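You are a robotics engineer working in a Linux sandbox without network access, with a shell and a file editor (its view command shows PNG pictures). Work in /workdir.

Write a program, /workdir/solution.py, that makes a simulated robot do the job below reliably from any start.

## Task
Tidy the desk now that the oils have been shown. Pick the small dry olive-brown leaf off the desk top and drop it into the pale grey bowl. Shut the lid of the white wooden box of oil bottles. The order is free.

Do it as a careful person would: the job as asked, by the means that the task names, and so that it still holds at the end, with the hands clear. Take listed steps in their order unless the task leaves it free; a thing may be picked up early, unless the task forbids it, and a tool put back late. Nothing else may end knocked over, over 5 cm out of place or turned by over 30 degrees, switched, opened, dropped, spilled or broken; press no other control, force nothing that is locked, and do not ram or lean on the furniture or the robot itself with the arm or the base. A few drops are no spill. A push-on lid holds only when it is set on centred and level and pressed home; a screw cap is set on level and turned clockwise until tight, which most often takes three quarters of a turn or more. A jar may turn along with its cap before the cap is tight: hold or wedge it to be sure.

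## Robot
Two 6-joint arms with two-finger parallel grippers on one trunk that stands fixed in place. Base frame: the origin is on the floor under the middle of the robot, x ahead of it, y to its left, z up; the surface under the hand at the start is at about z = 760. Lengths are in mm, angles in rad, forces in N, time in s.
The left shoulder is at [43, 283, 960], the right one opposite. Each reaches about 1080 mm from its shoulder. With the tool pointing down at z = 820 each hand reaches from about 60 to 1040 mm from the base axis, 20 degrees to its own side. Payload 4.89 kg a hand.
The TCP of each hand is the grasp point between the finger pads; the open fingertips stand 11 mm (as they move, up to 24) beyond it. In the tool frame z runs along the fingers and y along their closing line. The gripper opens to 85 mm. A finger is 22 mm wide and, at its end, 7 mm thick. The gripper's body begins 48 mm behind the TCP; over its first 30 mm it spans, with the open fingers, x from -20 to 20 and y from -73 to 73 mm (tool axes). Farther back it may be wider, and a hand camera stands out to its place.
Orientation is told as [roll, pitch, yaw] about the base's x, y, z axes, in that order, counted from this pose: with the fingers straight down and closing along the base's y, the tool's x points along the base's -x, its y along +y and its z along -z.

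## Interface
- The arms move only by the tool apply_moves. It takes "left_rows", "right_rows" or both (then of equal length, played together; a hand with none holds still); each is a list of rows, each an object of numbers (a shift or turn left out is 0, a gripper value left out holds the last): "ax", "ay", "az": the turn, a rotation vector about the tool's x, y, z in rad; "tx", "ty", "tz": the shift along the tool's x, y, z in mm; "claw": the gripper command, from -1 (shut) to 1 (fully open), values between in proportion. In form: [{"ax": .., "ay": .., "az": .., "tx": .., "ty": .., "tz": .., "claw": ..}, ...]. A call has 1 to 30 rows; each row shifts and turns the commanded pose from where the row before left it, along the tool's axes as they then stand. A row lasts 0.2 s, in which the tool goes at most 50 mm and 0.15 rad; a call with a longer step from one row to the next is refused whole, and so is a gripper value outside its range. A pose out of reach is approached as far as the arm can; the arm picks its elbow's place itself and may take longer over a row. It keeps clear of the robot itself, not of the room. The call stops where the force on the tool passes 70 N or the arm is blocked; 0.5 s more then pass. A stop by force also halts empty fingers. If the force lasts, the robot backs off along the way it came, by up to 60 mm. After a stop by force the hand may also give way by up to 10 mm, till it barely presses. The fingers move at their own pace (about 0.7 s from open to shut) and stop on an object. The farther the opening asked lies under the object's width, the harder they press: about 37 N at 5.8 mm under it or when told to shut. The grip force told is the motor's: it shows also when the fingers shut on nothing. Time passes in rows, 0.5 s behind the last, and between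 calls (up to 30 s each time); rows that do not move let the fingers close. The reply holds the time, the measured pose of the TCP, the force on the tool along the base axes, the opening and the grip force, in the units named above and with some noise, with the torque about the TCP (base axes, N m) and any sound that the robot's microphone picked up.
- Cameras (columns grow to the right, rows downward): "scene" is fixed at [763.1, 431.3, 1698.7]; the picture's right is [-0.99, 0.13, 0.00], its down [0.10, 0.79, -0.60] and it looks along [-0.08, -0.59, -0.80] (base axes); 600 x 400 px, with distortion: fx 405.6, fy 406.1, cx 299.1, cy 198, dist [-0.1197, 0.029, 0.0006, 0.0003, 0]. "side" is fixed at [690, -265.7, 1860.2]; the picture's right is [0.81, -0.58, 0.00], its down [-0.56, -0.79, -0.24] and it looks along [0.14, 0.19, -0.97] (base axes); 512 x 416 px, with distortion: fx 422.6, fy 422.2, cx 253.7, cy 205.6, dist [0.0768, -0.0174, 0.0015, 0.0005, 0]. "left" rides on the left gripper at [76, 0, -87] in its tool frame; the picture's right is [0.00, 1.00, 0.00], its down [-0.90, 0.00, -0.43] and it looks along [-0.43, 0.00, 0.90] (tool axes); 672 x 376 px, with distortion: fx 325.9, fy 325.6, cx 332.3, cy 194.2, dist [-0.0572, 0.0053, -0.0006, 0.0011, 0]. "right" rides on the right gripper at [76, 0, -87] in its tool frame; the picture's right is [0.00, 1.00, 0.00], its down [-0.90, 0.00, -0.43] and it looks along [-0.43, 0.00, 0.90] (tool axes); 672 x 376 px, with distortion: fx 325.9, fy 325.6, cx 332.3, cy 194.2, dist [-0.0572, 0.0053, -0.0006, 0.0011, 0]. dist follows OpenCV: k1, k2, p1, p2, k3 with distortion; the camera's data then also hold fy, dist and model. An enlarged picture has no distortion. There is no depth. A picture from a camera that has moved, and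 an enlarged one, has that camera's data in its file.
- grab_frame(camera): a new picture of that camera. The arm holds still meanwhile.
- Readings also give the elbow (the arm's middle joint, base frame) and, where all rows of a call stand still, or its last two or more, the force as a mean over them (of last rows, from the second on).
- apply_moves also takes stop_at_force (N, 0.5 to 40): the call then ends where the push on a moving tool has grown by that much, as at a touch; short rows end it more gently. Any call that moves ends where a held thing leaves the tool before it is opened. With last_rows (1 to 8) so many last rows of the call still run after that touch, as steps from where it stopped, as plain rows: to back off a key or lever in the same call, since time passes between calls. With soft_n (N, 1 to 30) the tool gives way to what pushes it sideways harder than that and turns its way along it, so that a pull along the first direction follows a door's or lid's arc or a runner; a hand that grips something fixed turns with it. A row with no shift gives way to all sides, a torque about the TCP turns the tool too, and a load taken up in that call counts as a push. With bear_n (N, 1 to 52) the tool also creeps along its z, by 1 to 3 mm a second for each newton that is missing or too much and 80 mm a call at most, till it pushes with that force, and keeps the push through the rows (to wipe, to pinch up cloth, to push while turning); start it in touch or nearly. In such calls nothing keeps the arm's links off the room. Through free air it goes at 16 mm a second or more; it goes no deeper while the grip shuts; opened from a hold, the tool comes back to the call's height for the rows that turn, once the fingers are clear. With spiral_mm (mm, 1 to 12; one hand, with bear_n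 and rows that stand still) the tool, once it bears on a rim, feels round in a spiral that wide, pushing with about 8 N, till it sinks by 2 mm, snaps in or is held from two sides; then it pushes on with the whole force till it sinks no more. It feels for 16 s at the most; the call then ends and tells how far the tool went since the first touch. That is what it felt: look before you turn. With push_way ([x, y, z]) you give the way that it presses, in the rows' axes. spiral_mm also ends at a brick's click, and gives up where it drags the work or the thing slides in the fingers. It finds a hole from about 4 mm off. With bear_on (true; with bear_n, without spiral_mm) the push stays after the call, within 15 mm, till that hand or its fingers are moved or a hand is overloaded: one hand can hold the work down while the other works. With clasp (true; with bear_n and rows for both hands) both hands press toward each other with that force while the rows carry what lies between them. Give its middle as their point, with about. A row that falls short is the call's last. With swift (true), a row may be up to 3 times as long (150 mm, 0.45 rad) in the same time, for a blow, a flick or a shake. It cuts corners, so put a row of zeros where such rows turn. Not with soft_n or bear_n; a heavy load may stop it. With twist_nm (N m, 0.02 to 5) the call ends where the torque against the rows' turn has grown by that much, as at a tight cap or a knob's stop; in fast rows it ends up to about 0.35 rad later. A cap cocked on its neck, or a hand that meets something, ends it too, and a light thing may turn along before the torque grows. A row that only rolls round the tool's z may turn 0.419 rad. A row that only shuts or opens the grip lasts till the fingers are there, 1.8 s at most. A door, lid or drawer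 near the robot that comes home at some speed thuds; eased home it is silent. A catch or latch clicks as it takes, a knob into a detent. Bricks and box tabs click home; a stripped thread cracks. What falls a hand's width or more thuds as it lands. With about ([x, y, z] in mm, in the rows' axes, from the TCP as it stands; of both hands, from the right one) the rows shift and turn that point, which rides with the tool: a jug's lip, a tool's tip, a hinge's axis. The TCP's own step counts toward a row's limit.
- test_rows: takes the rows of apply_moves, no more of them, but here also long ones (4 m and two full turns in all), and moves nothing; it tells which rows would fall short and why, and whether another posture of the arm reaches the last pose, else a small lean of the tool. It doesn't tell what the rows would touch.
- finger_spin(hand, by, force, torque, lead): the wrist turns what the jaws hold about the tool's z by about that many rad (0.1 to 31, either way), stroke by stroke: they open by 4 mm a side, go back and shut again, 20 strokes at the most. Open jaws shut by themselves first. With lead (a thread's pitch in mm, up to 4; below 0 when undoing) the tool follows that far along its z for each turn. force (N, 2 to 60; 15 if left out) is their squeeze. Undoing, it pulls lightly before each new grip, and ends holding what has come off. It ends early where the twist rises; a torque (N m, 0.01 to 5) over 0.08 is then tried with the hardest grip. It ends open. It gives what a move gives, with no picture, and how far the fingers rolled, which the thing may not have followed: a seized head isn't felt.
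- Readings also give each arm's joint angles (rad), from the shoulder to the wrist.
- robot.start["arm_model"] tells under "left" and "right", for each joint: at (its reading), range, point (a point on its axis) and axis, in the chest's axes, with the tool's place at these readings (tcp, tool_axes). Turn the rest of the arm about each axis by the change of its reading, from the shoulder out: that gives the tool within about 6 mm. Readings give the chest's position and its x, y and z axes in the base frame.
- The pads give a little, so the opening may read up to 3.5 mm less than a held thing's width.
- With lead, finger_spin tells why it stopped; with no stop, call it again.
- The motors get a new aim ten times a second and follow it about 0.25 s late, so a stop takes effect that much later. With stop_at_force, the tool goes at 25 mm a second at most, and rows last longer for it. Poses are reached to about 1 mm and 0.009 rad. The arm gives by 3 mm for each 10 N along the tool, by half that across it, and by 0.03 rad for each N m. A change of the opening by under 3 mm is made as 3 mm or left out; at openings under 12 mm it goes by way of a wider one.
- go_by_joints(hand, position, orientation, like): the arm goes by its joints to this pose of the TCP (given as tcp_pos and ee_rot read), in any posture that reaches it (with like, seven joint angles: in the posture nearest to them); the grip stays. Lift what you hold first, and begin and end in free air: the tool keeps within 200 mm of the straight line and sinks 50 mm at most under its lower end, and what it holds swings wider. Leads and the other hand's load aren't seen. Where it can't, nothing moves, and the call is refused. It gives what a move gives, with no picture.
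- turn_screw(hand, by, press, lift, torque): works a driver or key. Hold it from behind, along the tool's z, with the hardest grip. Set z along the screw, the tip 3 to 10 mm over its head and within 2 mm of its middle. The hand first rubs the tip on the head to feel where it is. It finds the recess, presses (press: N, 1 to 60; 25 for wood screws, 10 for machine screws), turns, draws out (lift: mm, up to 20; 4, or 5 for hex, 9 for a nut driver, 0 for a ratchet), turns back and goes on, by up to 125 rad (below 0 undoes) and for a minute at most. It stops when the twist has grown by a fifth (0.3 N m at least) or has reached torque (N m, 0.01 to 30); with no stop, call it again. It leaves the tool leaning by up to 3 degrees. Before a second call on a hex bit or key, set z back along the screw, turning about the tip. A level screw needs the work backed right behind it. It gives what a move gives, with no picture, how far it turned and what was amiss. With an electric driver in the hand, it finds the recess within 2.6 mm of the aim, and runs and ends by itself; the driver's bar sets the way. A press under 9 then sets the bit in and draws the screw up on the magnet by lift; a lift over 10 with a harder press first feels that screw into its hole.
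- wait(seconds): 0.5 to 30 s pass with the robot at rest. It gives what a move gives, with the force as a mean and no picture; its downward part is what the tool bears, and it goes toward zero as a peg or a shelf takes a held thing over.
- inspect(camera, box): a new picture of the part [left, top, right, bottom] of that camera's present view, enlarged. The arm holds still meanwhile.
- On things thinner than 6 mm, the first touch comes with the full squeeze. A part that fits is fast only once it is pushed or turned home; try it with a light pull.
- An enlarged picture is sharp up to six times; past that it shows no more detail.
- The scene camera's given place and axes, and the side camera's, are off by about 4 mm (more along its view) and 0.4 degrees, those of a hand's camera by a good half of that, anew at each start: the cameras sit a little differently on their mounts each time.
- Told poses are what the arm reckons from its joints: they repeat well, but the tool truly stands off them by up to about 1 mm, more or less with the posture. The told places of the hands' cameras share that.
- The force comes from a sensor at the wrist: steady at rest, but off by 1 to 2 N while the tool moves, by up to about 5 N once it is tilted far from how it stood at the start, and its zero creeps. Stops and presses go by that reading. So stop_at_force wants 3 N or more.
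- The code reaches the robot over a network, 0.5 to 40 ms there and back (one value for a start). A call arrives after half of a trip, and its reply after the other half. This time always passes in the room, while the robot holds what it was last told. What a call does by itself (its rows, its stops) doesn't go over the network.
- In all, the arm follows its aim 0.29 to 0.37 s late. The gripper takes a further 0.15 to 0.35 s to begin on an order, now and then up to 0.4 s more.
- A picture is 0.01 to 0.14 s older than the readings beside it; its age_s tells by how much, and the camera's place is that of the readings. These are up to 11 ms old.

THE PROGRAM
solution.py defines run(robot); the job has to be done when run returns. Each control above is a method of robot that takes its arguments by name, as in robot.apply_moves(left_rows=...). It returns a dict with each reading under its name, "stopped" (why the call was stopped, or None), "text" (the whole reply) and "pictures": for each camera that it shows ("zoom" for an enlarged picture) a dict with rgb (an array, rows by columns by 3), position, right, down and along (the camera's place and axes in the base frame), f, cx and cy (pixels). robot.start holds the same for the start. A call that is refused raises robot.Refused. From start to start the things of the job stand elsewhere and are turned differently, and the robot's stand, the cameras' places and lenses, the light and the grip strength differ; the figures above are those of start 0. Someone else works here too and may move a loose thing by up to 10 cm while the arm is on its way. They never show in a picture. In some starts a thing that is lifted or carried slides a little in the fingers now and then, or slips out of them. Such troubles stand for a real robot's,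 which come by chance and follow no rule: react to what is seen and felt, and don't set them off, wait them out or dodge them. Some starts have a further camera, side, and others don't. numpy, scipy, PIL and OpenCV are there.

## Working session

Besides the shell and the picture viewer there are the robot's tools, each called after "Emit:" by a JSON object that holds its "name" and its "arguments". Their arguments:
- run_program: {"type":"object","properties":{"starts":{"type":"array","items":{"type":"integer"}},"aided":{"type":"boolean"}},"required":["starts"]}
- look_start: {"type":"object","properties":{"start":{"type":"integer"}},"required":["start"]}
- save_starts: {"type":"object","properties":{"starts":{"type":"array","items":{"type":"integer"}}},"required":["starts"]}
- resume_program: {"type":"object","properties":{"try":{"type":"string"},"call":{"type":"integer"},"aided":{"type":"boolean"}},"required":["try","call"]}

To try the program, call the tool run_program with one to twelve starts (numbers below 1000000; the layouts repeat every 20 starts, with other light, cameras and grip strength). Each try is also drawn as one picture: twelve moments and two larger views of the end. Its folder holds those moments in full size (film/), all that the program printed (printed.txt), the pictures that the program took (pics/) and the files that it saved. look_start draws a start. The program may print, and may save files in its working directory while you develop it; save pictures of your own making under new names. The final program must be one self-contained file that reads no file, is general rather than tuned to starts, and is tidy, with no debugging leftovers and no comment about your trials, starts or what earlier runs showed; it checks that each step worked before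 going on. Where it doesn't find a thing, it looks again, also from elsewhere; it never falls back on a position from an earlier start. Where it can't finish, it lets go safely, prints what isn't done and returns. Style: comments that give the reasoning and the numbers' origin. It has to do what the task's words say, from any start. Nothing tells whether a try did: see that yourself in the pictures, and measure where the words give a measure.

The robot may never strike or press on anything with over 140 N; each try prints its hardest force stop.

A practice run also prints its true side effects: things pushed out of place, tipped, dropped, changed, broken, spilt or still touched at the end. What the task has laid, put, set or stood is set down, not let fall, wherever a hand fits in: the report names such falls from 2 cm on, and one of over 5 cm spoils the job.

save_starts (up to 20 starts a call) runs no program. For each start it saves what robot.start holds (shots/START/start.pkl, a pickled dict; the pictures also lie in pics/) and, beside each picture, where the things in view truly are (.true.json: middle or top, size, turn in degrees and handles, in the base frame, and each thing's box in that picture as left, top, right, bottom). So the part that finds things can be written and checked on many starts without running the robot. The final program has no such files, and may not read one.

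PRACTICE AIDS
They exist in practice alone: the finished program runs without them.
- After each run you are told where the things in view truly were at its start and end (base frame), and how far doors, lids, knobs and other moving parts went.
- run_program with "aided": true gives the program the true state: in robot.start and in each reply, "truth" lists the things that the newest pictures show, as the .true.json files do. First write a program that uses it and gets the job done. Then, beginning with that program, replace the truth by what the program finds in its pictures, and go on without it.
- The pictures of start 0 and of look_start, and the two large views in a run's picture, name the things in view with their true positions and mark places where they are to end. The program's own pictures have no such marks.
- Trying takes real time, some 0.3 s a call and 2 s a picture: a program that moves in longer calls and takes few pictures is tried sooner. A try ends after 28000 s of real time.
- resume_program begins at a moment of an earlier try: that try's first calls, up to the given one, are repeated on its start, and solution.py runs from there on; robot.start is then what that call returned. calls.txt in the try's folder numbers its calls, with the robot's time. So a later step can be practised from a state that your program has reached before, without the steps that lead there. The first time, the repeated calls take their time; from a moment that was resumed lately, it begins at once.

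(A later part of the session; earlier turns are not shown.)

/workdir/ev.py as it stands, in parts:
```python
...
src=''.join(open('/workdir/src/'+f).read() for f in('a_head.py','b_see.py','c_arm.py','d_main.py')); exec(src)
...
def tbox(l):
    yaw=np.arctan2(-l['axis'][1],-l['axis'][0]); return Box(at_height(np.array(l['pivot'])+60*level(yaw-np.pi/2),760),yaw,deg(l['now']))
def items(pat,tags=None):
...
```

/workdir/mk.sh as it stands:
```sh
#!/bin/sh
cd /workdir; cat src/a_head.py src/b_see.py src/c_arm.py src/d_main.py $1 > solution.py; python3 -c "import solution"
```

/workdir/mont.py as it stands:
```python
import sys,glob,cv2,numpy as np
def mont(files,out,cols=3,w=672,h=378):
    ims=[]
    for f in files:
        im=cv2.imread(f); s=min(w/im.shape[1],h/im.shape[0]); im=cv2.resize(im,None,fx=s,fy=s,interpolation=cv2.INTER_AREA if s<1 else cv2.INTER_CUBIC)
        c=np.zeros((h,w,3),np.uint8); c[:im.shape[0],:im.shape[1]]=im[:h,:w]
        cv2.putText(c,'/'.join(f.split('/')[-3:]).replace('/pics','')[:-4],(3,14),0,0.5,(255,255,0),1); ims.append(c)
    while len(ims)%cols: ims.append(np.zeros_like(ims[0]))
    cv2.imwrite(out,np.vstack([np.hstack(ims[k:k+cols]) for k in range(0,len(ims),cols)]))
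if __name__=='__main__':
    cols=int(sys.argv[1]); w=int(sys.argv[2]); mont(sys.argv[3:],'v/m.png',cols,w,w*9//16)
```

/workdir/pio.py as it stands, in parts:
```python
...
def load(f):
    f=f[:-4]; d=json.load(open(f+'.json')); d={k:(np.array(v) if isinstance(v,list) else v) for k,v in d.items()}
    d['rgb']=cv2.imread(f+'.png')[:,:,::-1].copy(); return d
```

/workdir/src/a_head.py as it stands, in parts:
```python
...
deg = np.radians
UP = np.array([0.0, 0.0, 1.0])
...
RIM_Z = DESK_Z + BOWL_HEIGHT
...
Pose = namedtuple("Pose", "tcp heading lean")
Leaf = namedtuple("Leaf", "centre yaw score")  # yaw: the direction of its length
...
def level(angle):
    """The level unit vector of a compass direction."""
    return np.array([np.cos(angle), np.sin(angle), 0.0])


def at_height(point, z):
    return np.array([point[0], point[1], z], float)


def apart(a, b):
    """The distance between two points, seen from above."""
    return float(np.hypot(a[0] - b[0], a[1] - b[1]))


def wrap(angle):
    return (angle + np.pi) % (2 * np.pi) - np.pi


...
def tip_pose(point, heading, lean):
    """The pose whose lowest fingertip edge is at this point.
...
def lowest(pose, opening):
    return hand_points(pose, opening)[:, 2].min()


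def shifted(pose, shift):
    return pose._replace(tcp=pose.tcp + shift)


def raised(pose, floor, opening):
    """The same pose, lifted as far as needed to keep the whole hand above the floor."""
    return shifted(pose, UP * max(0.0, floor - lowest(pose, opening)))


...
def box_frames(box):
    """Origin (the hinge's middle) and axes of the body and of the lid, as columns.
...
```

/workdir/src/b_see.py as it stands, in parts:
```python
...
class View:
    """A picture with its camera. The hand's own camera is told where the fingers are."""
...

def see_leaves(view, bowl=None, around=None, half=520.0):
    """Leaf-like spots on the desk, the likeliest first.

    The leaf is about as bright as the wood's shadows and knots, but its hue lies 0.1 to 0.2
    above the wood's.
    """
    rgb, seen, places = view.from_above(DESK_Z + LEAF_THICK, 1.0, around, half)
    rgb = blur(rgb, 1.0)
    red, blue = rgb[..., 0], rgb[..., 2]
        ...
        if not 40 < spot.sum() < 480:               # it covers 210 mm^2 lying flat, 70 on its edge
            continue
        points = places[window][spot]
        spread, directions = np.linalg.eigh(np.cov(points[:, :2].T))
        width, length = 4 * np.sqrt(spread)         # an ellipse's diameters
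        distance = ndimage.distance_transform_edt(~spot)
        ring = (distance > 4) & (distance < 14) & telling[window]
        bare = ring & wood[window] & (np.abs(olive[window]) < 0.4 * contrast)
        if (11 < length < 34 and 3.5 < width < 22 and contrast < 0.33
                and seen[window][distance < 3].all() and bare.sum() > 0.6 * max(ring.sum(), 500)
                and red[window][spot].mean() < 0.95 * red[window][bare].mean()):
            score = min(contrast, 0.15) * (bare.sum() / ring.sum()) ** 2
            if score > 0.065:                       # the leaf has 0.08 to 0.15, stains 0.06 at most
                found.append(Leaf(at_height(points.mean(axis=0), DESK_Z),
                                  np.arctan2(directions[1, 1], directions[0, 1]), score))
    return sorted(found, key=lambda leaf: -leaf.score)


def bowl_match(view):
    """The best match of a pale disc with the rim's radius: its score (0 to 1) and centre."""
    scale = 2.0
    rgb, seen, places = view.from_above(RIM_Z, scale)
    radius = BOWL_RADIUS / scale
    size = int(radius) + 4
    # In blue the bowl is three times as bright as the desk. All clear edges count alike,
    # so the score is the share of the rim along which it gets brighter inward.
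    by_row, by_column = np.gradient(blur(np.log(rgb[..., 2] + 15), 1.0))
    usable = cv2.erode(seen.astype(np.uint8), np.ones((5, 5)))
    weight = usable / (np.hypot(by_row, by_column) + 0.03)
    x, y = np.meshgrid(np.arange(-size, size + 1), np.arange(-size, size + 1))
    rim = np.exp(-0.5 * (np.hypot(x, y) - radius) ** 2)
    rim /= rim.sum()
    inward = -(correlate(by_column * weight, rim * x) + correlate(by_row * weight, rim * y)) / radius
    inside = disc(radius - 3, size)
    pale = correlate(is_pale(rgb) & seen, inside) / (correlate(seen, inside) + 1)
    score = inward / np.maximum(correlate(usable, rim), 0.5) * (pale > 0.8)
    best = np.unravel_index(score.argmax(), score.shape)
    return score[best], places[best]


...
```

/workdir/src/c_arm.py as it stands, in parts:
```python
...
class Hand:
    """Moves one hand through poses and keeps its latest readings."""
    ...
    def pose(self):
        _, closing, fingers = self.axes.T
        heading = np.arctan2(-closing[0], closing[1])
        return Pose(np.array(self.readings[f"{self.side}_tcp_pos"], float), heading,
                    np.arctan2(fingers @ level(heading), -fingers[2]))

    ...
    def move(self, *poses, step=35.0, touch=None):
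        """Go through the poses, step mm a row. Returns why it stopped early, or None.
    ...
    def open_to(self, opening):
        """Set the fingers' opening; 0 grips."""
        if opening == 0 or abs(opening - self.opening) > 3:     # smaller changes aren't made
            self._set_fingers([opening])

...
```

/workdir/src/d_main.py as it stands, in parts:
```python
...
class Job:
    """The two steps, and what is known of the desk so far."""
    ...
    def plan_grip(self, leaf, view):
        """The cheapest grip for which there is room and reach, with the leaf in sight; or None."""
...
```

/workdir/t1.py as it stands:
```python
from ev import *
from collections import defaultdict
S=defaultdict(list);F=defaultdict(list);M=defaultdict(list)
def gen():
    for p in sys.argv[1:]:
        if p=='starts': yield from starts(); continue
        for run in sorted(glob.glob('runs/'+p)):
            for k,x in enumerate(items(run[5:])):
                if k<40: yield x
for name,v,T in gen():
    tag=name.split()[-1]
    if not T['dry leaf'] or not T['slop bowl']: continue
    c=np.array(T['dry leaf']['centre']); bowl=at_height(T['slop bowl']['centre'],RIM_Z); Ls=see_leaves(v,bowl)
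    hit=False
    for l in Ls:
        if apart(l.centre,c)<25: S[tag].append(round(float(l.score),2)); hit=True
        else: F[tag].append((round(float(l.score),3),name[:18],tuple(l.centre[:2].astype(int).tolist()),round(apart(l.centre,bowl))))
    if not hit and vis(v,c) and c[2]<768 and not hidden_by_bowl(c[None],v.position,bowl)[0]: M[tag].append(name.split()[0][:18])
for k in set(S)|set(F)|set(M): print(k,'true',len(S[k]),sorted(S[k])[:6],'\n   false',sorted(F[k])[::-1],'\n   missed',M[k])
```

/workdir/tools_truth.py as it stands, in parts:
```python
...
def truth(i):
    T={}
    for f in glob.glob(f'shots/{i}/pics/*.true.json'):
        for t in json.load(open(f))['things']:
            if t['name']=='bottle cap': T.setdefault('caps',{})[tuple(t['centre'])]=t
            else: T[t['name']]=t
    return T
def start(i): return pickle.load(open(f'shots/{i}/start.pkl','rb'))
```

```bash
cd /workdir && cat runs/024_start209/trace.txt | cut -c1-170 | sed -n 20,62p;  python3 -c "
import json
for i,l in enumerate(json.load(open('runs/024_start209/log.json'))): print(i,l['tag'],round(l['width']),[round(x) for x in l['tcp']],l['dry leaf'] and (l['dry leaf']['centre'],l['dry leaf']['yaw'],l['dry leaf'].get('tilt')))"
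```

```text
  52.2 _set_fingers/open_to/grip/pick tcp [ 774.4 -197.9  784.1] hd 4 ln 0 low 0.1 w 12.0 g 42 F [-1.1, -0.4, 8.3]  
  53.2 pick                         tcp [ 774.  -197.9  788.7] hd 4 ln 0 low 4.7 w 12.0 g 42 F [0.1, 0.2, 0.0]  
  55.3 rise                         tcp [ 774. -198.  889.] hd 4 ln -0 low 104.9 w 12.0 g 41 F [0.4, 0.2, 0.2]  
  56.6 drop                         tcp [ 853.7 -172.5  889.7] hd 12 ln -0 low 105.6 w 0.4 g 0 F [-0.4, -0.4, 0.1] stopped in row 4 (right hand): the held thing left the 
  57.5 _set_fingers/open_to/grip/tidy_leaf tcp [ 853.8 -172.4  889.4] hd 12 ln -0 low 105.4 w 0.4 g 0 F [-0.2, -0.2, 0.0]  
  58.8 looks_at                     tcp [ 906.2 -154.5  960.6] hd 18 ln 5 low 175.7 w 0.4 g 0 F [-0.2, -0.2, -0.1]  
  60.9 looks_at                     tcp [ 908.8 -158.   960.6] hd 57 ln 5 low 175.7 w 0.4 g 0 F [0.1, 0.1, 0.1]  
  64.1 looks_at                     tcp [ 906.1 -150.8  961.1] hd -23 ln 5 low 176.3 w 0.4 g 0 F [0.4, 0.7, 0.5]  
  66.2 looks_at                     tcp [ 852.2 -173.4  920.8] hd 17 ln 0 low 136.8 w 0.4 g 0 F [0.2, 0.3, 0.6]  
  68.3 _set_fingers/open_to/hover/pick tcp [ 852.3 -173.3  920.8] hd 17 ln -0 low 136.8 w 45.6 g 0 F [-0.4, 0.3, 0.7]  
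  71.2 hover                        tcp [ 827.8 -305.3  891.5] hd 80 ln 30 low 105.2 w 45.6 g 0 F [0.8, -1.4, -0.2]  
  75.7 pick                         tcp [ 839.  -265.5  810.4] hd 80 ln 30 low 24.1 w 45.6 g 0 F [0.0, -1.8, 0.5]  
  77.6 pick                         tcp [ 841.5 -250.3  794.7] hd 80 ln 30 low 8.4 w 45.6 g 0 F [0.9, -1.7, 0.0]  
  79.7 pick/tidy_leaf               tcp [ 840.9 -249.7  784.1] hd 80 ln 30 low -2.2 w 45.6 g 0 F [0.5, -0.7, 0.8] stopped in row 8 (right hand): the force on the tool cha
  80.6 pick                         tcp [ 841.  -249.7  784.1] hd 80 ln 30 low -2.2 w 45.6 g 0 F [-0.4, -0.8, 4.0]  
  86.8 _set_fingers/close_in/pick/tidy_leaf tcp [ 841.3 -250.9  786.4] hd 81 ln 30 low 0.1 w 8.5 g 2 F [-0.5, -2.5, 9.1]  
  92.4 _set_fingers/open_to/grip/pick tcp [ 841.  -250.7  786.1] hd 80 ln 30 low -0.2 w 0.0 g 5 F [0.4, -2.3, 8.2]  
  94.3 _set_fingers/open_to/pick/tidy_leaf tcp [ 840.6 -250.5  785.3] hd 80 ln 30 low -1.0 w 46.4 g 0 F [0.6, -1.1, -0.4]  
  96.8 rise                         tcp [ 830.9 -310.7  888.4] hd 80 ln 30 low 102.1 w 46.4 g 0 F [1.1, -1.3, 0.2]  
  98.5 _set_fingers/open_to/grip/tidy_leaf tcp [ 830.9 -310.7  888.2] hd 80 ln 30 low 101.9 w 0.0 g 33 F [0.7, -1.1, -0.1]  
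 101.2 looks_at                     tcp [ 905.3 -159.4  960.5] hd 17 ln 5 low 175.6 w 0.0 g 34 F [0.1, 0.5, 0.1]  
 103.2 looks_at                     tcp [ 907.4 -162.   960.1] hd 57 ln 5 low 175.2 w 0.0 g 34 F [0.1, -0.9, 0.3]  
 106.5 looks_at                     tcp [ 905.8 -157.9  960.7] hd -23 ln 5 low 175.9 w 0.0 g 34 F [0.1, 0.0, 0.7]  
 108.6 looks_at                     tcp [ 840.3 -247.3  921.7] hd 12 ln 0 low 137.7 w 0.0 g 34 F [0.6, -0.5, 1.0]  
 110.4 _set_fingers/open_to/hover/pick tcp [ 840.3 -247.1  921.3] hd 12 ln 0 low 137.3 w 45.6 g 0 F [0.8, -0.5, 0.2]  
 112.3 hover                        tcp [ 794.2 -247.4  891.9] hd 41 ln 25 low 105.5 w 45.6 g 0 F [0.3, -0.7, 0.1]  
 116.8 pick                         tcp [ 821.5 -224.2  810.2] hd 41 ln 25 low 23.8 w 45.6 g 0 F [-0.4, -1.2, -0.3]  
 118.5 pick                         tcp [ 830.8 -216.3  795. ] hd 41 ln 25 low 8.6 w 45.6 g 0 F [0.3, -0.8, -0.3]  
 120.6 pick/tidy_leaf               tcp [ 830.5 -216.3  784.2] hd 41 ln 25 low -2.2 w 45.6 g 0 F [0.0, -1.2, 0.9] stopped in row 8 (right hand): the force on the tool cha
 121.5 pick                         tcp [ 830.4 -216.3  784.2] hd 41 ln 25 low -2.2 w 45.6 g 0 F [-0.7, -1.1, 3.8]  
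 126.2 _set_fingers/close_in/pick/tidy_leaf tcp [ 830.2 -216.7  786.1] hd 41 ln 25 low -0.3 w 24.1 g 41 F [-1.2, -1.3, 7.6]  
 127.1 _set_fingers/open_to/grip/pick tcp [ 830.2 -216.7  786.1] hd 41 ln 25 low -0.3 w 24.1 g 41 F [-1.2, -1.5, 7.9]  
 128.2 pick                         tcp [ 830.1 -216.7  790.3] hd 41 ln 25 low 3.9 w 24.1 g 41 F [-0.3, -1.1, -0.4]  
 130.4 rise                         tcp [ 794.7 -247.9  891.5] hd 41 ln 25 low 105.1 w 24.1 g 41 F [0.4, -1.1, -0.9]  
 132.3 drop                         tcp [ 909.5 -152.5  888.9] hd 17 ln 0 low 104.8 w 24.1 g 42 F [0.0, 0.4, -0.2]  
 136.4 drop                         tcp [ 909.4 -159.3  809.3] hd 17 ln 0 low 25.3 w 24.1 g 41 F [0.7, -0.3, 0.7]  
 137.3 _set_fingers/open_to/grip/drop tcp [ 909.5 -159.4  808.8] hd 17 ln -0 low 24.7 w 24.1 g 41 F [0.3, -0.2, 0.8]  
 138.6 _set_fingers/open_to/drop/tidy_leaf tcp [ 909.5 -159.3  808.8] hd 17 ln -0 low 24.7 w 37.6 g 0 F [0.1, 0.1, 0.8]  
 140.5 drop                         tcp [ 909.4 -159.7  889.2] hd 17 ln -0 low 105.1 w 37.6 g 0 F [0.0, -0.2, 0.0]  
 141.7 _set_fingers/open_to/tidy_leaf tcp [ 909.4 -159.7  889.4] hd 17 ln -0 low 105.3 w 0.0 g 34 F [0.0, -0.3, 0.3]  
 143.0 looks_at                     tcp [ 904.3 -159.8  960.2] hd 17 ln 5 low 175.3 w 0.0 g 34 F [0.7, 0.1, 0.1]  
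0 measure_box 0 [832, 29, 1098] ([776.0, -197.0, 762.0], -173.0, 0)
1 measure_box 0 [802, 45, 1097] ([776.0, -197.0, 762.0], -173.0, 0)
2 shut_lid 0 [808, 36, 1097] ([776.0, -197.0, 762.0], -173.0, 0)
3 survey 0 [702, -387, 1144] ([776.0, -197.0, 762.0], -173.0, 0)
4 leaf_close_up 0 [772, -197, 920] ([776.0, -197.0, 762.0], -173.0, 0)
5 hover 34 [773, -198, 888] ([776.0, -197.0, 762.0], -173.0, 0)
6 pick 34 [774, -198, 809] ([776.0, -197.0, 762.0], -173.0, 0)
7 leaf_is_in_bowl 0 [906, -154, 961] ([842.0, -240.0, 762.0], 168.0, 180)
8 leaf_is_in_bowl 0 [909, -158, 961] ([842.0, -240.0, 762.0], 168.0, 180)
9 leaf_is_in_bowl 0 [906, -151, 961] ([842.0, -240.0, 762.0], 168.0, 180)
10 leaf_close_up 0 [852, -173, 921] ([842.0, -240.0, 762.0], 168.0, 180)
11 hover 46 [828, -305, 892] ([842.0, -240.0, 762.0], 168.0, 180)
12 pick 46 [839, -266, 810] ([842.0, -240.0, 762.0], 168.0, 180)
13 leaf_is_in_bowl 0 [905, -159, 960] ([842.0, -240.0, 762.0], 168.0, 180)
14 leaf_is_in_bowl 0 [907, -162, 960] ([842.0, -240.0, 762.0], 168.0, 180)
15 leaf_is_in_bowl 0 [906, -158, 961] ([842.0, -240.0, 762.0], 168.0, 180)
16 leaf_close_up 0 [840, -247, 922] ([842.0, -240.0, 762.0], 168.0, 180)
17 hover 46 [794, -247, 892] ([842.0, -240.0, 762.0], 168.0, 180)
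18 pick 46 [822, -224, 810] ([842.0, -240.0, 762.0], 168.0, 180)
19 drop 24 [910, -152, 889] ([906.0, -155.0, 864.0], 107.0, 155)
20 drop 24 [910, -159, 809] ([905.0, -161.0, 784.0], 107.0, 155)
21 leaf_is_in_bowl 0 [904, -160, 960] ([896.0, -164.0, 770.0], 107.0, 180)
```

```bash
cd /workdir && python3 mont.py 2 672 runs/024_start235/pics/026_right.png runs/024_start235/pics/029_right.png runs/024_start235/pics/045_right.png runs/024_start235/pics/047_right.png; python3 t1.py 024_start235 2>&1 | tail -20
```

```text
leaf_is_in_bowl true 1 [0.15] 
   false [] 
   missed ['024_start235/039_r']
hover true 2 [0.15, 0.15] 
   false [] 
   missed []
leaf_close_up true 2 [0.15, 0.15] 
   false [] 
   missed []
survey true 1 [0.15] 
   false [(0.077, '024_start235/020_r', (811, -468), 173)] 
   missed []
pick true 2 [0.15, 0.15] 
   false [] 
   missed []
measure_box true 0 [] 
   false [] 
   missed ['024_start235/008_r']
```

View /workdir/v/m.png

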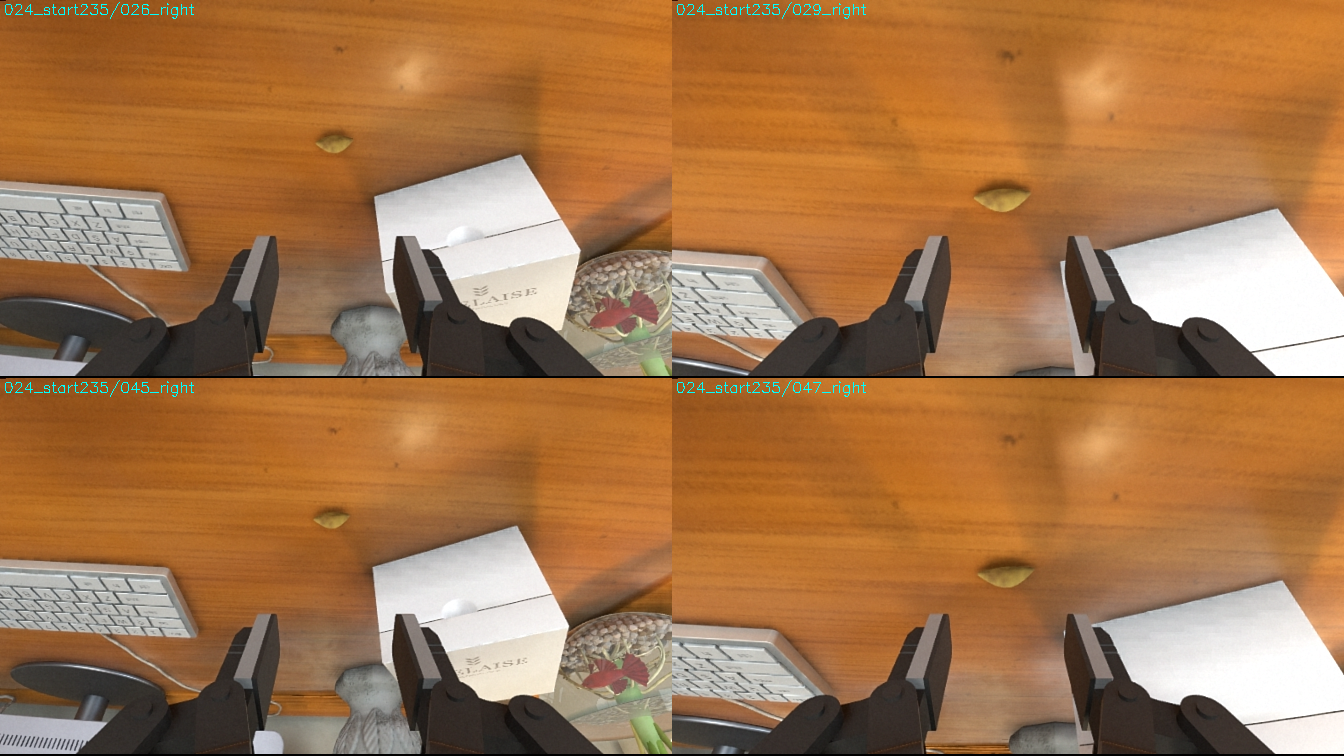

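```bash
cd /workdir && cat t1.py; cat > t16.py <<'EOF'
from ev import *
import re
s=src[src.index('def see_leaves'):src.index('def bowl_match')]
s=s.replace("        if (11 < length","        DBG.append((points.mean(axis=0)[:2],spot.sum(),length,width,contrast,seen[window][distance < 3].all(),bare.sum()/max(ring.sum(),500),red[window][spot].mean()/red[window][bare].mean()))\n        if (11 < length")
exec(s)
import warnings; warnings.simplefilter('ignore')
rows=[]
for pat in sys.argv[1:]:
  for n,v,l in items(pat,('pick','hover','leaf_close_up')):
    t=l['dry leaf']
    if not t or t['centre'][2]>768: continue
    c=np.array(t['centre']); b=np.array(l['slop bowl']['centre']) if l['slop bowl'] else None
    DBG=[]; r=see_leaves(v,b,c+[0.4,0.3,0],180)
    d=[x for x in DBG if apart(x[0],c)<10]
    if d: rows.append((n,any(apart(x.centre,c)<10 for x in r))+d[0][1:])
for r in rows:
    if not r[1] or r[-1]>0.91 or len(rows)<10: print(r[0],r[1],'area %d L %.0f W %.0f c %.2f seen %d bare %.2f dark %.3f'%r[2:])
print(len(rows))
EOF
python3 t16.py 024_start235; python3 t16.py '02[34]*' '01[0-9]*'
```

```text
from ev import *
from collections import defaultdict
S=defaultdict(list);F=defaultdict(list);M=defaultdict(list)
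def gen():
    for p in sys.argv[1:]:
        if p=='starts': yield from starts(); continue
        for run in sorted(glob.glob('runs/'+p)):
            for k,x in enumerate(items(run[5:])):
                if k<40: yield x
for name,v,T in gen():
    tag=name.split()[-1]
    if not T['dry leaf'] or not T['slop bowl']: continue
    c=np.array(T['dry leaf']['centre']); bowl=at_height(T['slop bowl']['centre'],RIM_Z); Ls=see_leaves(v,bowl)
    hit=False
    for l in Ls:
        if apart(l.centre,c)<25: S[tag].append(round(float(l.score),2)); hit=True
        else: F[tag].append((round(float(l.score),3),name[:18],tuple(l.centre[:2].astype(int).tolist()),round(apart(l.centre,bowl))))
    if not hit and vis(v,c) and c[2]<768 and not hidden_by_bowl(c[None],v.position,bowl)[0]: M[tag].append(name.split()[0][:18])
for k in set(S)|set(F)|set(M): print(k,'true',len(S[k]),sorted(S[k])[:6],'\n   false',sorted(F[k])[::-1],'\n   missed',M[k])
024_start235/022_right leaf_close_up True area 216 L 22 W 13 c 0.16 seen 1 bare 1.00 dark 0.842
024_start235/026_right hover True area 212 L 22 W 13 c 0.16 seen 1 bare 1.00 dark 0.894
024_start235/029_right pick True area 244 L 23 W 14 c 0.16 seen 1 bare 1.00 dark 0.949
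024_start235/041_right leaf_close_up True area 209 L 21 W 13 c 0.17 seen 1 bare 1.00 dark 0.833
024_start235/045_right hover True area 215 L 21 W 13 c 0.16 seen 1 bare 1.00 dark 0.923
024_start235/047_right pick True area 244 L 22 W 14 c 0.19 seen 1 bare 1.00 dark 0.918
6
023_start43/029_right pick False area 192 L 19 W 13 c 0.15 seen 0 bare 1.00 dark 0.761
023_start52/028_right pick False area 201 L 21 W 12 c 0.15 seen 0 bare 1.00 dark 0.763
023_start58/093_right leaf_close_up False area 41 L 10 W 6 c 0.15 seen 1 bare 0.94 dark 0.669
024_start235/029_right pick True area 244 L 23 W 14 c 0.16 seen 1 bare 1.00 dark 0.949
024_start235/045_right hover True area 215 L 21 W 13 c 0.16 seen 1 bare 1.00 dark 0.923
024_start235/047_right pick True area 244 L 22 W 14 c 0.19 seen 1 bare 1.00 dark 0.918
011_start55/059_right leaf_close_up False area 215 L 21 W 13 c 0.15 seen 0 bare 1.00 dark 0.855
011_start55/061_right leaf_close_up False area 131 L 15 W 12 c 0.12 seen 0 bare 1.00 dark 0.848
015_start39/090_right leaf_close_up False area 53 L 10 W 7 c 0.16 seen 1 bare 0.98 dark 0.661
246
```

```bash
cd /workdir && sed -i 's/red\[window\]\[spot\].mean() < 0.95 \* red\[window\]\[bare\].mean()/red[window][spot].mean() < 1.03 * red[window][bare].mean()/' src/b_see.py && (python3 t1.py '02[34]*' '01[0-9]*' > o_a.txt 2>&1 & python3 t1.py starts > o_b.txt 2>&1; wait); cut -c1-420 o_a.txt; cut -c1-520 o_b.txt
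```

```text
slide_bowl true 2 [0.12, 0.15] 
   false [] 
   missed []
leaf_under_rim true 2 [0.1, 0.14] 
   false [] 
   missed []
survey true 62 [0.07, 0.08, 0.08, 0.08, 0.08, 0.09] 
   false [(0.077, '024_start235/020_r', (811, -468), 173), (0.075, '023_start45/087_ri', (524, -206), 397), (0.065, '023_start45/080_ri', (406, 95), 660)] 
   missed ['011_start37/074_ri', '011_start37/076_ri', '011_start37/079_ri', '011_start37/103_ri', '011_start37/108_ri']
hover true 31 [0.11, 0.12, 0.12, 0.12, 0.12, 0.13] 
   false [(0.15, '024_start209/080_r', (830, -216), 103)] 
   missed ['024_start209/080_r']
leaf_close_up true 79 [0.08, 0.08, 0.08, 0.09, 0.09, 0.09] 
   false [(0.15, '024_start209/076_r', (831, -214), 101)] 
   missed ['024_start209/076_r', '011_start55/059_ri', '011_start55/061_ri']
measure_box true 3 [0.12, 0.13, 0.15] 
   false [] 
   missed ['024_start207/008_r', '024_start235/008_r', '024_start237/008_r', '011_start27/007_ri', '011_start37/009_ri', '011_start53/005_ri', '011_start55/008_ri']
pick true 76 [0.1, 0.11, 0.11, 0.11, 0.12, 0.12] 
   false [(0.15, '024_start209/082_r', (831, -216), 103)] 
   missed ['023_start43/029_ri', '023_start52/028_ri', '024_start209/082_r', '024_start237/033_r']
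shut_lid true 1 [0.11] 
   false [(0.073, '023_start52/015_ri', (864, 558), 785)] 
   missed ['024_start207/016_r', '024_start237/016_r', '011_start27/016_ri', '011_start37/017_ri', '011_start55/016_ri']
find_bowl true 10 [0.1, 0.11, 0.13, 0.13, 0.13, 0.14] 
   false [] 
   missed []
leaf_is_in_bowl true 32 [0.07, 0.09, 0.09, 0.1, 0.1, 0.11] 
   false [(0.15, '024_start209/074_r', (829, -212), 101)] 
   missed ['023_start43/126_ri', '023_start43/149_ri', '023_start45/107_ri', '023_start58/036_ri', '024_start209/042_r', '024_start209/069_r', '024_start209/074_r', '024_start235/039_r', '011_start27/052_ri', '011_start27/082_ri', '011_start27/111_ri', '015_start26/044_ri']
scene true 59 [0.07, 0.08, 0.08, 0.08, 0.08, 0.09] 
   false [(0.13, '221 scene', (534, 296), 571), (0.109, '221 scene', (409, 79), 488), (0.096, '219 scene', (485, 264), 434), (0.089, '19 scene', (220, 16), 548), (0.086, '219 scene', (460, 242), 434), (0.082, '219 scene', (303, 24), 468), (0.076, '214 scene', (539, -205), 218), (0.072, '221 scene', (376, 117), 536), (0.071, '225 scene', (536, 238), 711), (0.069, '233 scene', (422, -252), 356), (0.068, '0 scene', (308, -221), 698), (0.067, '225 scene', (505, 261), 747), (0.067, '0 scene', (417, -489), 565)] 
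   missed []
right true 34 [0.11, 0.11, 0.12, 0.12, 0.12, 0.12] 
   false [] 
   missed ['223']
side true 59 [0.08, 0.08, 0.09, 0.09, 0.1, 0.1] 
   false [(0.098, '210 side', (536, 267), 481), (0.098, '17 side', (283, 117), 915), (0.087, '239 side', (301, 500), 733), (0.081, '210 side', (380, 267), 556), (0.073, '239 side', (378, 400), 607), (0.07, '221 side', (870, 513), 725), (0.069, '234 side', (584, 216), 403), (0.066, '4 side', (368, 416), 768), (0.066, '210 side', (340, 103), 467), (0.066, '210 side', (295, -337), 445), (0.065, '210 side', (326, -289), 400)] 
   missed []
```

```bash
cd /workdir && cat t6.py; cat t4.py
```

```text
from ev import *
class R: pass
rng=np.random.default_rng(0); Ts=[]; from collections import Counter; C=Counter()
for rep in range(9):
  for i in range(20):
    r=R(); r.start=start(i); T=truth(i); J=Job(r); J.hand.readings=dict(r.start,right_width=0)
    J.box=tbox(T['oil box lid'])._replace(lid=0.)
    bowl=at_height(T['slop bowl']['centre'],RIM_Z); c=at_height(T['dry leaf']['centre'],760)
    mode=rep%3; d=level(rng.uniform(0,7))
    if mode==0: c=c+d*rng.uniform(50,100)
    elif mode==1: bowl=bowl+d*rng.uniform(50,100)
    else: c=at_height(bowl,760)+d*rng.uniform(48,110)
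    if mode<2 and apart(c,bowl)<95: continue
    gb=gap_to_box(c[None],J.box)[0]
    if gb<20: continue
    J.bowl=bowl; leaf=Leaf(c,rng.uniform(0,7),1); t=time.time()
    v=View(r.start['pictures']['scene']); v.clear[:]=0
    g=J.plan_grip(leaf,v); Ts.append(time.time()-t)
    if g is None:
        r0=apart(c,bowl); J.bowl=bowl+at_height(bowl-c,0)/r0*36; g=J.plan_grip(leaf,v)
        C[mode,'slide' if g else 'NONE']+=1
        if not g or mode<2: print('no grip',i,mode,c[:2].round(),'r',round(r0),'dir',round(np.degrees(np.arctan2(*(c-bowl)[1::-1]))),'box',round(gb),'reach',round(apart(c,[43,-283])),'after slide',g is not None)
    else: C[mode,'upright' if g.pose.lean==0 else 'lean']+=1
    try: J.drop_pose()
    except Setback: print('no drop',i,bowl)
print(sorted(C.items()),max(Ts))
from ev import *
class R: pass
for i in range(20):
    r=R(); r.start=start(i); T=truth(i); J=Job(r); J.hand.readings=dict(r.start,right_width=0)
    box=tbox(T['oil box lid']); out=[]
    out.append([None if p is None else int(np.degrees(p.lean)) for p in [J.view_pose(at_height(box.centre,SHUT_Z),360,HIGH_FLOOR,s,deg(14),0) for s in(.7,.3)]])
    J.box=box
    out.append([None if p is None else int(np.degrees(p.lean)) for p in [J.view_pose(at_height(box.centre,SHUT_Z),360,HIGH_FLOOR,s,deg(14),0) for s in(.7,.3)]])
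    P=J.lid_path(); out.append(('lid',int(np.degrees(P[0].lean)),round(gap_to_box(hand_points(P[1],0),box).min())))
    J.box=box._replace(lid=0.)
    out.append([None if p is None else int(np.degrees(p.lean)) for p in [J.view_pose(at_height(s,DESK_Z),520,1000,w,0,0) for s,w in LOOKOUTS]])
    J.bowl=at_height(T['slop bowl']['centre'],RIM_Z); leaf=Leaf(at_height(T['dry leaf']['centre'],760),deg(T['dry leaf']['yaw']),1)
    t=time.time()
    try:
        g=J.plan_grip(leaf,View(r.start['pictures']['scene'])); out.append(('grip',int(np.degrees(g.pose.heading)),int(round(np.degrees(g.pose.lean))),'askew',round(np.degrees(wrap(2*(g.pose.heading-leaf.yaw)))/2),round(J.clearance(*g)),'%.1fs'%(time.time()-t)))
    except Setback as e: out.append(str(e))
    try: d=J.drop_pose(); out.append(('drop',round(np.degrees(d.lean)),round(J.clearance(d,30))))
    except Setback as e: out.append(str(e))
    print(i,*out)
```

```bash
cd /workdir && cat > t17.py <<'EOF'
from ev import *
class R: pass
rng=np.random.default_rng(1); from collections import Counter; C=Counter(); Ts=[]
for rep in range(8):
  for i in range(20):
    r=R(); r.start=start(i); T=truth(i); J=Job(r); J.hand.readings=dict(r.start,right_width=0)
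    J.box=tbox(T['oil box lid'])._replace(lid=0.)
    J.bowl=at_height(T['slop bowl']['centre'],RIM_Z)
    h,b,_=box_frames(J.box); gb=rng.choice([10,18,26,36,50])
    if rng.random()<.7: c=h+b@[rng.uniform(-56,56),120+gb,-62]; side='front'
    else: c=h+b@[-56-gb,rng.uniform(70,120),-62]; side='near side'
    if apart(c,J.bowl)<110: continue
    leaf=Leaf(c,rng.uniform(0,7),1); t=time.time()
    v=View(r.start['pictures']['scene']); v.clear[:]=0
    g=J.plan_grip(leaf,v); Ts.append(time.time()-t)
    C[side,int(gb),'none' if g is None else 'ok']+=1
for k in sorted(C): print(k,C[k])
print(max(Ts))
EOF
python3 t17.py
```

```text
('front', 10, 'none') 21
('front', 18, 'none') 29
('front', 26, 'none') 21
('front', 26, 'ok') 1
('front', 36, 'none') 3
('front', 36, 'ok') 14
('front', 50, 'ok') 19
('near side', 10, 'none') 5
('near side', 18, 'none') 11
('near side', 26, 'none') 5
('near side', 26, 'ok') 3
('near side', 36, 'none') 3
('near side', 36, 'ok') 11
('near side', 50, 'none') 2
('near side', 50, 'ok') 11
0.5925729274749756
```

```bash
cd /workdir && cat > src/x_rake.py <<'EOF'

def run(robot):
    H=Hand(robot,'right'); last={}
    def leaf():
        for t in H.readings['truth']:
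            if t['name']=='dry leaf': last.update(t)
        return last
    H.open_to(0); home=at_height(leaf()['centre'],760); H.move(Pose(at_height(home,900),0,0)); robot.grab_frame(camera='right')
    rng=np.random.default_rng(int(home[0])); k=0
    for press in (2,6):
      for lean,short in((0,0),(0,8),(0,14),(10,0),(10,6),(10,12),(15,0),(15,6),(15,12),(25,0),(25,6),(25,10)):
        H.move(raised(H.pose,800,0),Pose(at_height(leaf()['centre'],860),H.pose.heading,0),step=25); robot.grab_frame(camera='right'); H.move(H.pose)
        b=dict(leaf()); c=at_height(b['centre'],760); hd=rng.uniform(-.8,.8); w=level(hd)
        sign=-1 if (c-home)@w>-20 else 1
        p=tip_pose(c+10*UP-short*w,hd,deg(lean))
        H.move(raised(p,790,0),p,step=15)
        H.move(shifted(p,-20*UP),step=2,touch=3); low=lowest(H.pose,0)-760
        q=shifted(H.pose,-press*UP); s=sign*45*w
        H.move(q,shifted(q,s),shifted(q,s+20*UP),step=5); e=leaf(); d=np.array(e['centre'])-c
        print('press',press,'lean',lean,'short',short,'askew %d'%abs(np.degrees(wrap(2*(hd-deg(b['yaw']))))/2),'low %.1f'%low,'sign',sign,'moved %d side %d z %d tilt %d'%(d@w*sign,d@level(hd+np.pi/2),d[2],e['tilt']))
    H.move(raised(H.pose,865,0))
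EOF
./mk.sh src/x_rake.py
```

```text
(no output)
```

Emit:
{"name": "run_program", "arguments": {"starts": [45,40], "aided": true}}

```text
start 45: the program ran to its end; ended at 248 s after 148 calls; force stops 0; side effects: none; picture: runs/025_start45/film.png
truly, at the start (base frame, mm): dry leaf middle [835.0, -176.0, 762.0], turned 55.0 degrees; slop bowl middle [875.0, -387.0, 794.0], turned -71.0 degrees; oil box lid middle [921.0, 140.0, 883.0], turned to 86.1 degrees (shut 0.0, open 108.0); taro plant middle [786.0, 272.0, 957.0], turned -45.0 degrees; shaker lid middle [680.0, 187.0, 830.0], turned -35.0 degrees; fish food shaker middle [680.0, 187.0, 797.0], turned -35.0 degrees; fish bowl middle [806.0, 267.0, 839.0], turned -45.0 degrees
truly, at the end (base frame, mm): 
truly, parts that move: oil box lid turns from 0 (shut) to 108 (open) degrees: 86.1 at the start, 86.1 to 86.1 on the way, 86.1 at the end; left desk drawer slides from 0 (shut) to 330 (open) mm: 0 at the start, 0 to 0 on the way, 0 at the end; ctrl key slides from 0 (shut) to 2 (open) mm: -0 at the start, -0 to -0 on the way, -0 at the end; fn key slides from 0 (shut) to 2 (open) mm: -0 at the start, -0 to -0 on the way, -0 at the end; shift key slides from 0 (shut) to 2 (open) mm: -0 at the start, -0 to -0 on the way, -0 at the end; alt key slides from 0 (shut) to 2 (open) mm: -0 at the start, -0 to -0 on the way, -0 at the end
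press 2 lean 0 short 0 askew 22 low 3.2 sign -1 moved 41 side 0 z 2 tilt 0
press 2 lean 0 short 8 askew 36 low 3.2 sign 1 moved 41 side 0 z 2 tilt 0
press 2 lean 0 short 14 askew 72 low 3.0 sign -1 moved 27 side 1 z 6 tilt 90
press 2 lean 10 short 0 askew 89 low 11.7 sign -1 moved 6 side 0 z 2 tilt 180
press 2 lean 10 short 6 askew 62 low 2.9 sign 1 moved 43 side -2 z 2 tilt 180
press 2 lean 10 short 12 askew 50 low 2.7 sign -1 moved 2 side 0 z 2 tilt 180
press 2 lean 15 short 0 askew 35 low 3.2 sign -1 moved 0 side 0 z 2 tilt 180
press 2 lean 15 short 6 askew 59 low 0.1 sign -1 moved 42 side -19 z 2 tilt 180
press 2 lean 15 short 12 askew 67 low 2.2 sign 1 moved 45 side -2 z 2 tilt 180
press 2 lean 25 short 0 askew 31 low 3.1 sign -1 moved 38 side 0 z 2 tilt 180
press 2 lean 25 short 6 askew 86 low 3.3 sign -1 moved 1 side 0 z 2 tilt 180
press 2 lean 25 short 10 askew 35 low 2.9 sign 1 moved 42 side 0 z 2 tilt 180
press 6 lean 0 short 0 askew 78 low 3.1 sign -1 moved 43 side 0 z 2 tilt 180
press 6 lean 0 short 8 askew 67 low 2.9 sign -1 moved 44 side 0 z 2 tilt 180
press 6 lean 0 short 14 askew 75 low 3.2 sign 1 moved 43 side 0 z 2 tilt 180
press 6 lean 10 short 0 askew 25 low 3.2 sign 1 moved 44 side 0 z 2 tilt 180
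press 6 lean 10 short 6 askew 80 low 2.7 sign -1 moved 0 side 0 z 2 tilt 180
press 6 lean 10 short 12 askew 69 low 2.1 sign -1 moved 0 side 0 z 2 tilt 180
press 6 lean 15 short 0 askew 59 low 3.0 sign -1 moved 45 side 0 z 2 tilt 180
press 6 lean 15 short 6 askew 22 low 3.3 sign 1 moved 44 side 0 z 2 tilt 180
press 6 lean 15 short 12 askew 49 low 2.9 sign -1 moved 0 side 0 z 2 tilt 180
press 6 lean 25 short 0 askew 54 low 3.2 sign -1 moved 0 side 0 z 2 tilt 180
press 6 lean 25 short 6 askew 80 low -0.1 sign -1 moved 0 side 0 z 2 tilt 180
press 6 lean 25 short 10 askew 81 low -0.1 sign -1 moved 0 side 0 z 2 tilt 180

start 40: the program ran to its end; ended at 252 s after 148 calls; force stops 0; side effects: none; picture: runs/025_start40/film.png
truly, at the start (base frame, mm): dry leaf middle [655.0, -12.0, 762.0], turned -26.0 degrees; slop bowl middle [978.0, -418.0, 794.0], turned 45.0 degrees; oil box lid middle [850.0, 140.0, 883.0], turned to 86.1 degrees (shut 0.0, open 108.0); taro plant middle [715.0, 272.0, 957.0], turned -45.0 degrees; shaker lid middle [610.0, 187.0, 830.0], turned -35.0 degrees; fish bowl middle [735.0, 267.0, 839.0], turned -45.0 degrees; fish food shaker middle [610.0, 187.0, 797.0], turned -35.0 degrees; table lamp middle [923.0, 348.0, 1065.0], turned -45.0 degrees; framed flower print middle [541.0, 677.0, 1097.0], turned -67.0 degrees; table easel middle [562.0, 686.0, 1065.0], turned -67.0 degrees; bottle cap middle [809.0, 111.0, 816.0], turned 0.0 degrees; bottle cap middle [799.0, 79.0, 816.0], turned 3.0 degrees; bottle cap middle [841.0, 106.0, 816.0], turned 19.0 degrees; bottle cap middle [788.0, 49.0, 816.0], turned 15.0 degrees; oil bottle middle [799.0, 79.0, 793.0], turned 3.0 degrees; bottle cap middle [828.0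, 71.0, 816.0], turned -39.0 degrees
truly, at the end (base frame, mm): dry leaf middle [660.0, 3.0, 762.0], turned -52.0 degrees; slop bowl middle [978.0, -418.0, 794.0], turned 45.0 degrees; oil box lid middle [850.0, 140.0, 883.0], turned to 86.1 degrees (shut 0.0, open 108.0); taro plant middle [715.0, 272.0, 957.0], turned -45.0 degrees; bottle cap middle [788.0, 49.0, 816.0], turned 15.0 degrees; oil bottle middle [788.0, 49.0, 793.0], turned 15.0 degrees; bottle cap middle [799.0, 79.0, 816.0], turned 3.0 degrees; bottle cap middle [820.0, 35.0, 816.0], turned 10.0 degrees; shaker lid middle [610.0, 187.0, 830.0], turned -35.0 degrees; oil bottle middle [799.0, 79.0, 793.0], turned 3.0 degrees; oil bottle middle [820.0, 35.0, 793.0], turned 10.0 degrees; fish food shaker middle [610.0, 187.0, 797.0], turned -35.0 degrees; bottle cap middle [828.0, 71.0, 816.0], turned -39.0 degrees; bottle cap middle [809.0, 111.0, 816.0], turned 0.0 degrees; bottle cap middle [851.0, 24.0, 816.0], turned -17.0 degrees; oil bottle middle [828.0, 71.0, 793.0], turned -39.0 degrees
truly, parts that move: oil box lid turns from 0 (shut) to 108 (open) degrees: 86.1 at the start, 86.1 to 86.1 on the way, 86.1 at the end
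press 2 lean 0 short 0 askew 21 low -0.3 sign -1 moved 3 side 55 z 2 tilt 0
press 2 lean 0 short 8 askew 7 low 3.0 sign 1 moved 39 side 0 z 2 tilt 0
press 2 lean 0 short 14 askew 42 low 3.0 sign -1 moved 43 side -1 z 2 tilt 0
press 2 lean 10 short 0 askew 68 low 2.9 sign -1 moved 43 side 0 z 2 tilt 0
press 2 lean 10 short 6 askew 87 low 2.3 sign 1 moved 44 side 0 z 2 tilt 0
press 2 lean 10 short 12 askew 17 low 2.6 sign 1 moved 44 side 0 z 2 tilt 0
press 2 lean 15 short 0 askew 19 low 2.8 sign -1 moved 37 side 0 z 2 tilt 0
press 2 lean 15 short 6 askew 18 low 2.9 sign 1 moved 42 side 2 z 2 tilt 0
press 2 lean 15 short 12 askew 21 low 2.6 sign -1 moved 0 side 0 z 2 tilt 0
press 2 lean 25 short 0 askew 40 low 2.8 sign -1 moved 39 side 0 z 2 tilt 0
press 2 lean 25 short 6 askew 88 low 2.9 sign -1 moved 0 side 0 z 2 tilt 0
press 2 lean 25 short 10 askew 51 low 2.6 sign -1 moved 1 side 1 z 2 tilt 0
press 6 lean 0 short 0 askew 78 low 2.7 sign -1 moved 45 side 0 z 2 tilt 0
press 6 lean 0 short 8 askew 22 low 2.8 sign 1 moved 45 side 0 z 2 tilt 0
press 6 lean 0 short 14 askew 49 low 2.8 sign -1 moved 45 side 0 z 2 tilt 0
press 6 lean 10 short 0 askew 85 low 2.9 sign 1 moved 44 side 0 z 2 tilt 0
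press 6 lean 10 short 6 askew 43 low 2.9 sign 1 moved 43 side 0 z 2 tilt 0
press 6 lean 10 short 12 askew 66 low 1.6 sign -1 moved 0 side 0 z 2 tilt 0
press 6 lean 15 short 0 askew 63 low 2.9 sign -1 moved 45 side 0 z 2 tilt 0
press 6 lean 15 short 6 askew 88 low 2.8 sign 1 moved 44 side 0 z 2 tilt 0
press 6 lean 15 short 12 askew 63 low 1.9 sign -1 moved 0 side 0 z 2 tilt 0
press 6 lean 25 short 0 askew 42 low 2.6 sign -1 moved 43 side 0 z 2 tilt 0
press 6 lean 25 short 6 askew 29 low 2.7 sign 1 moved 44 side 0 z 2 tilt 0
press 6 lean 25 short 10 askew 87 low 1.1 sign -1 moved 0 side 0 z 2 tilt 0
```

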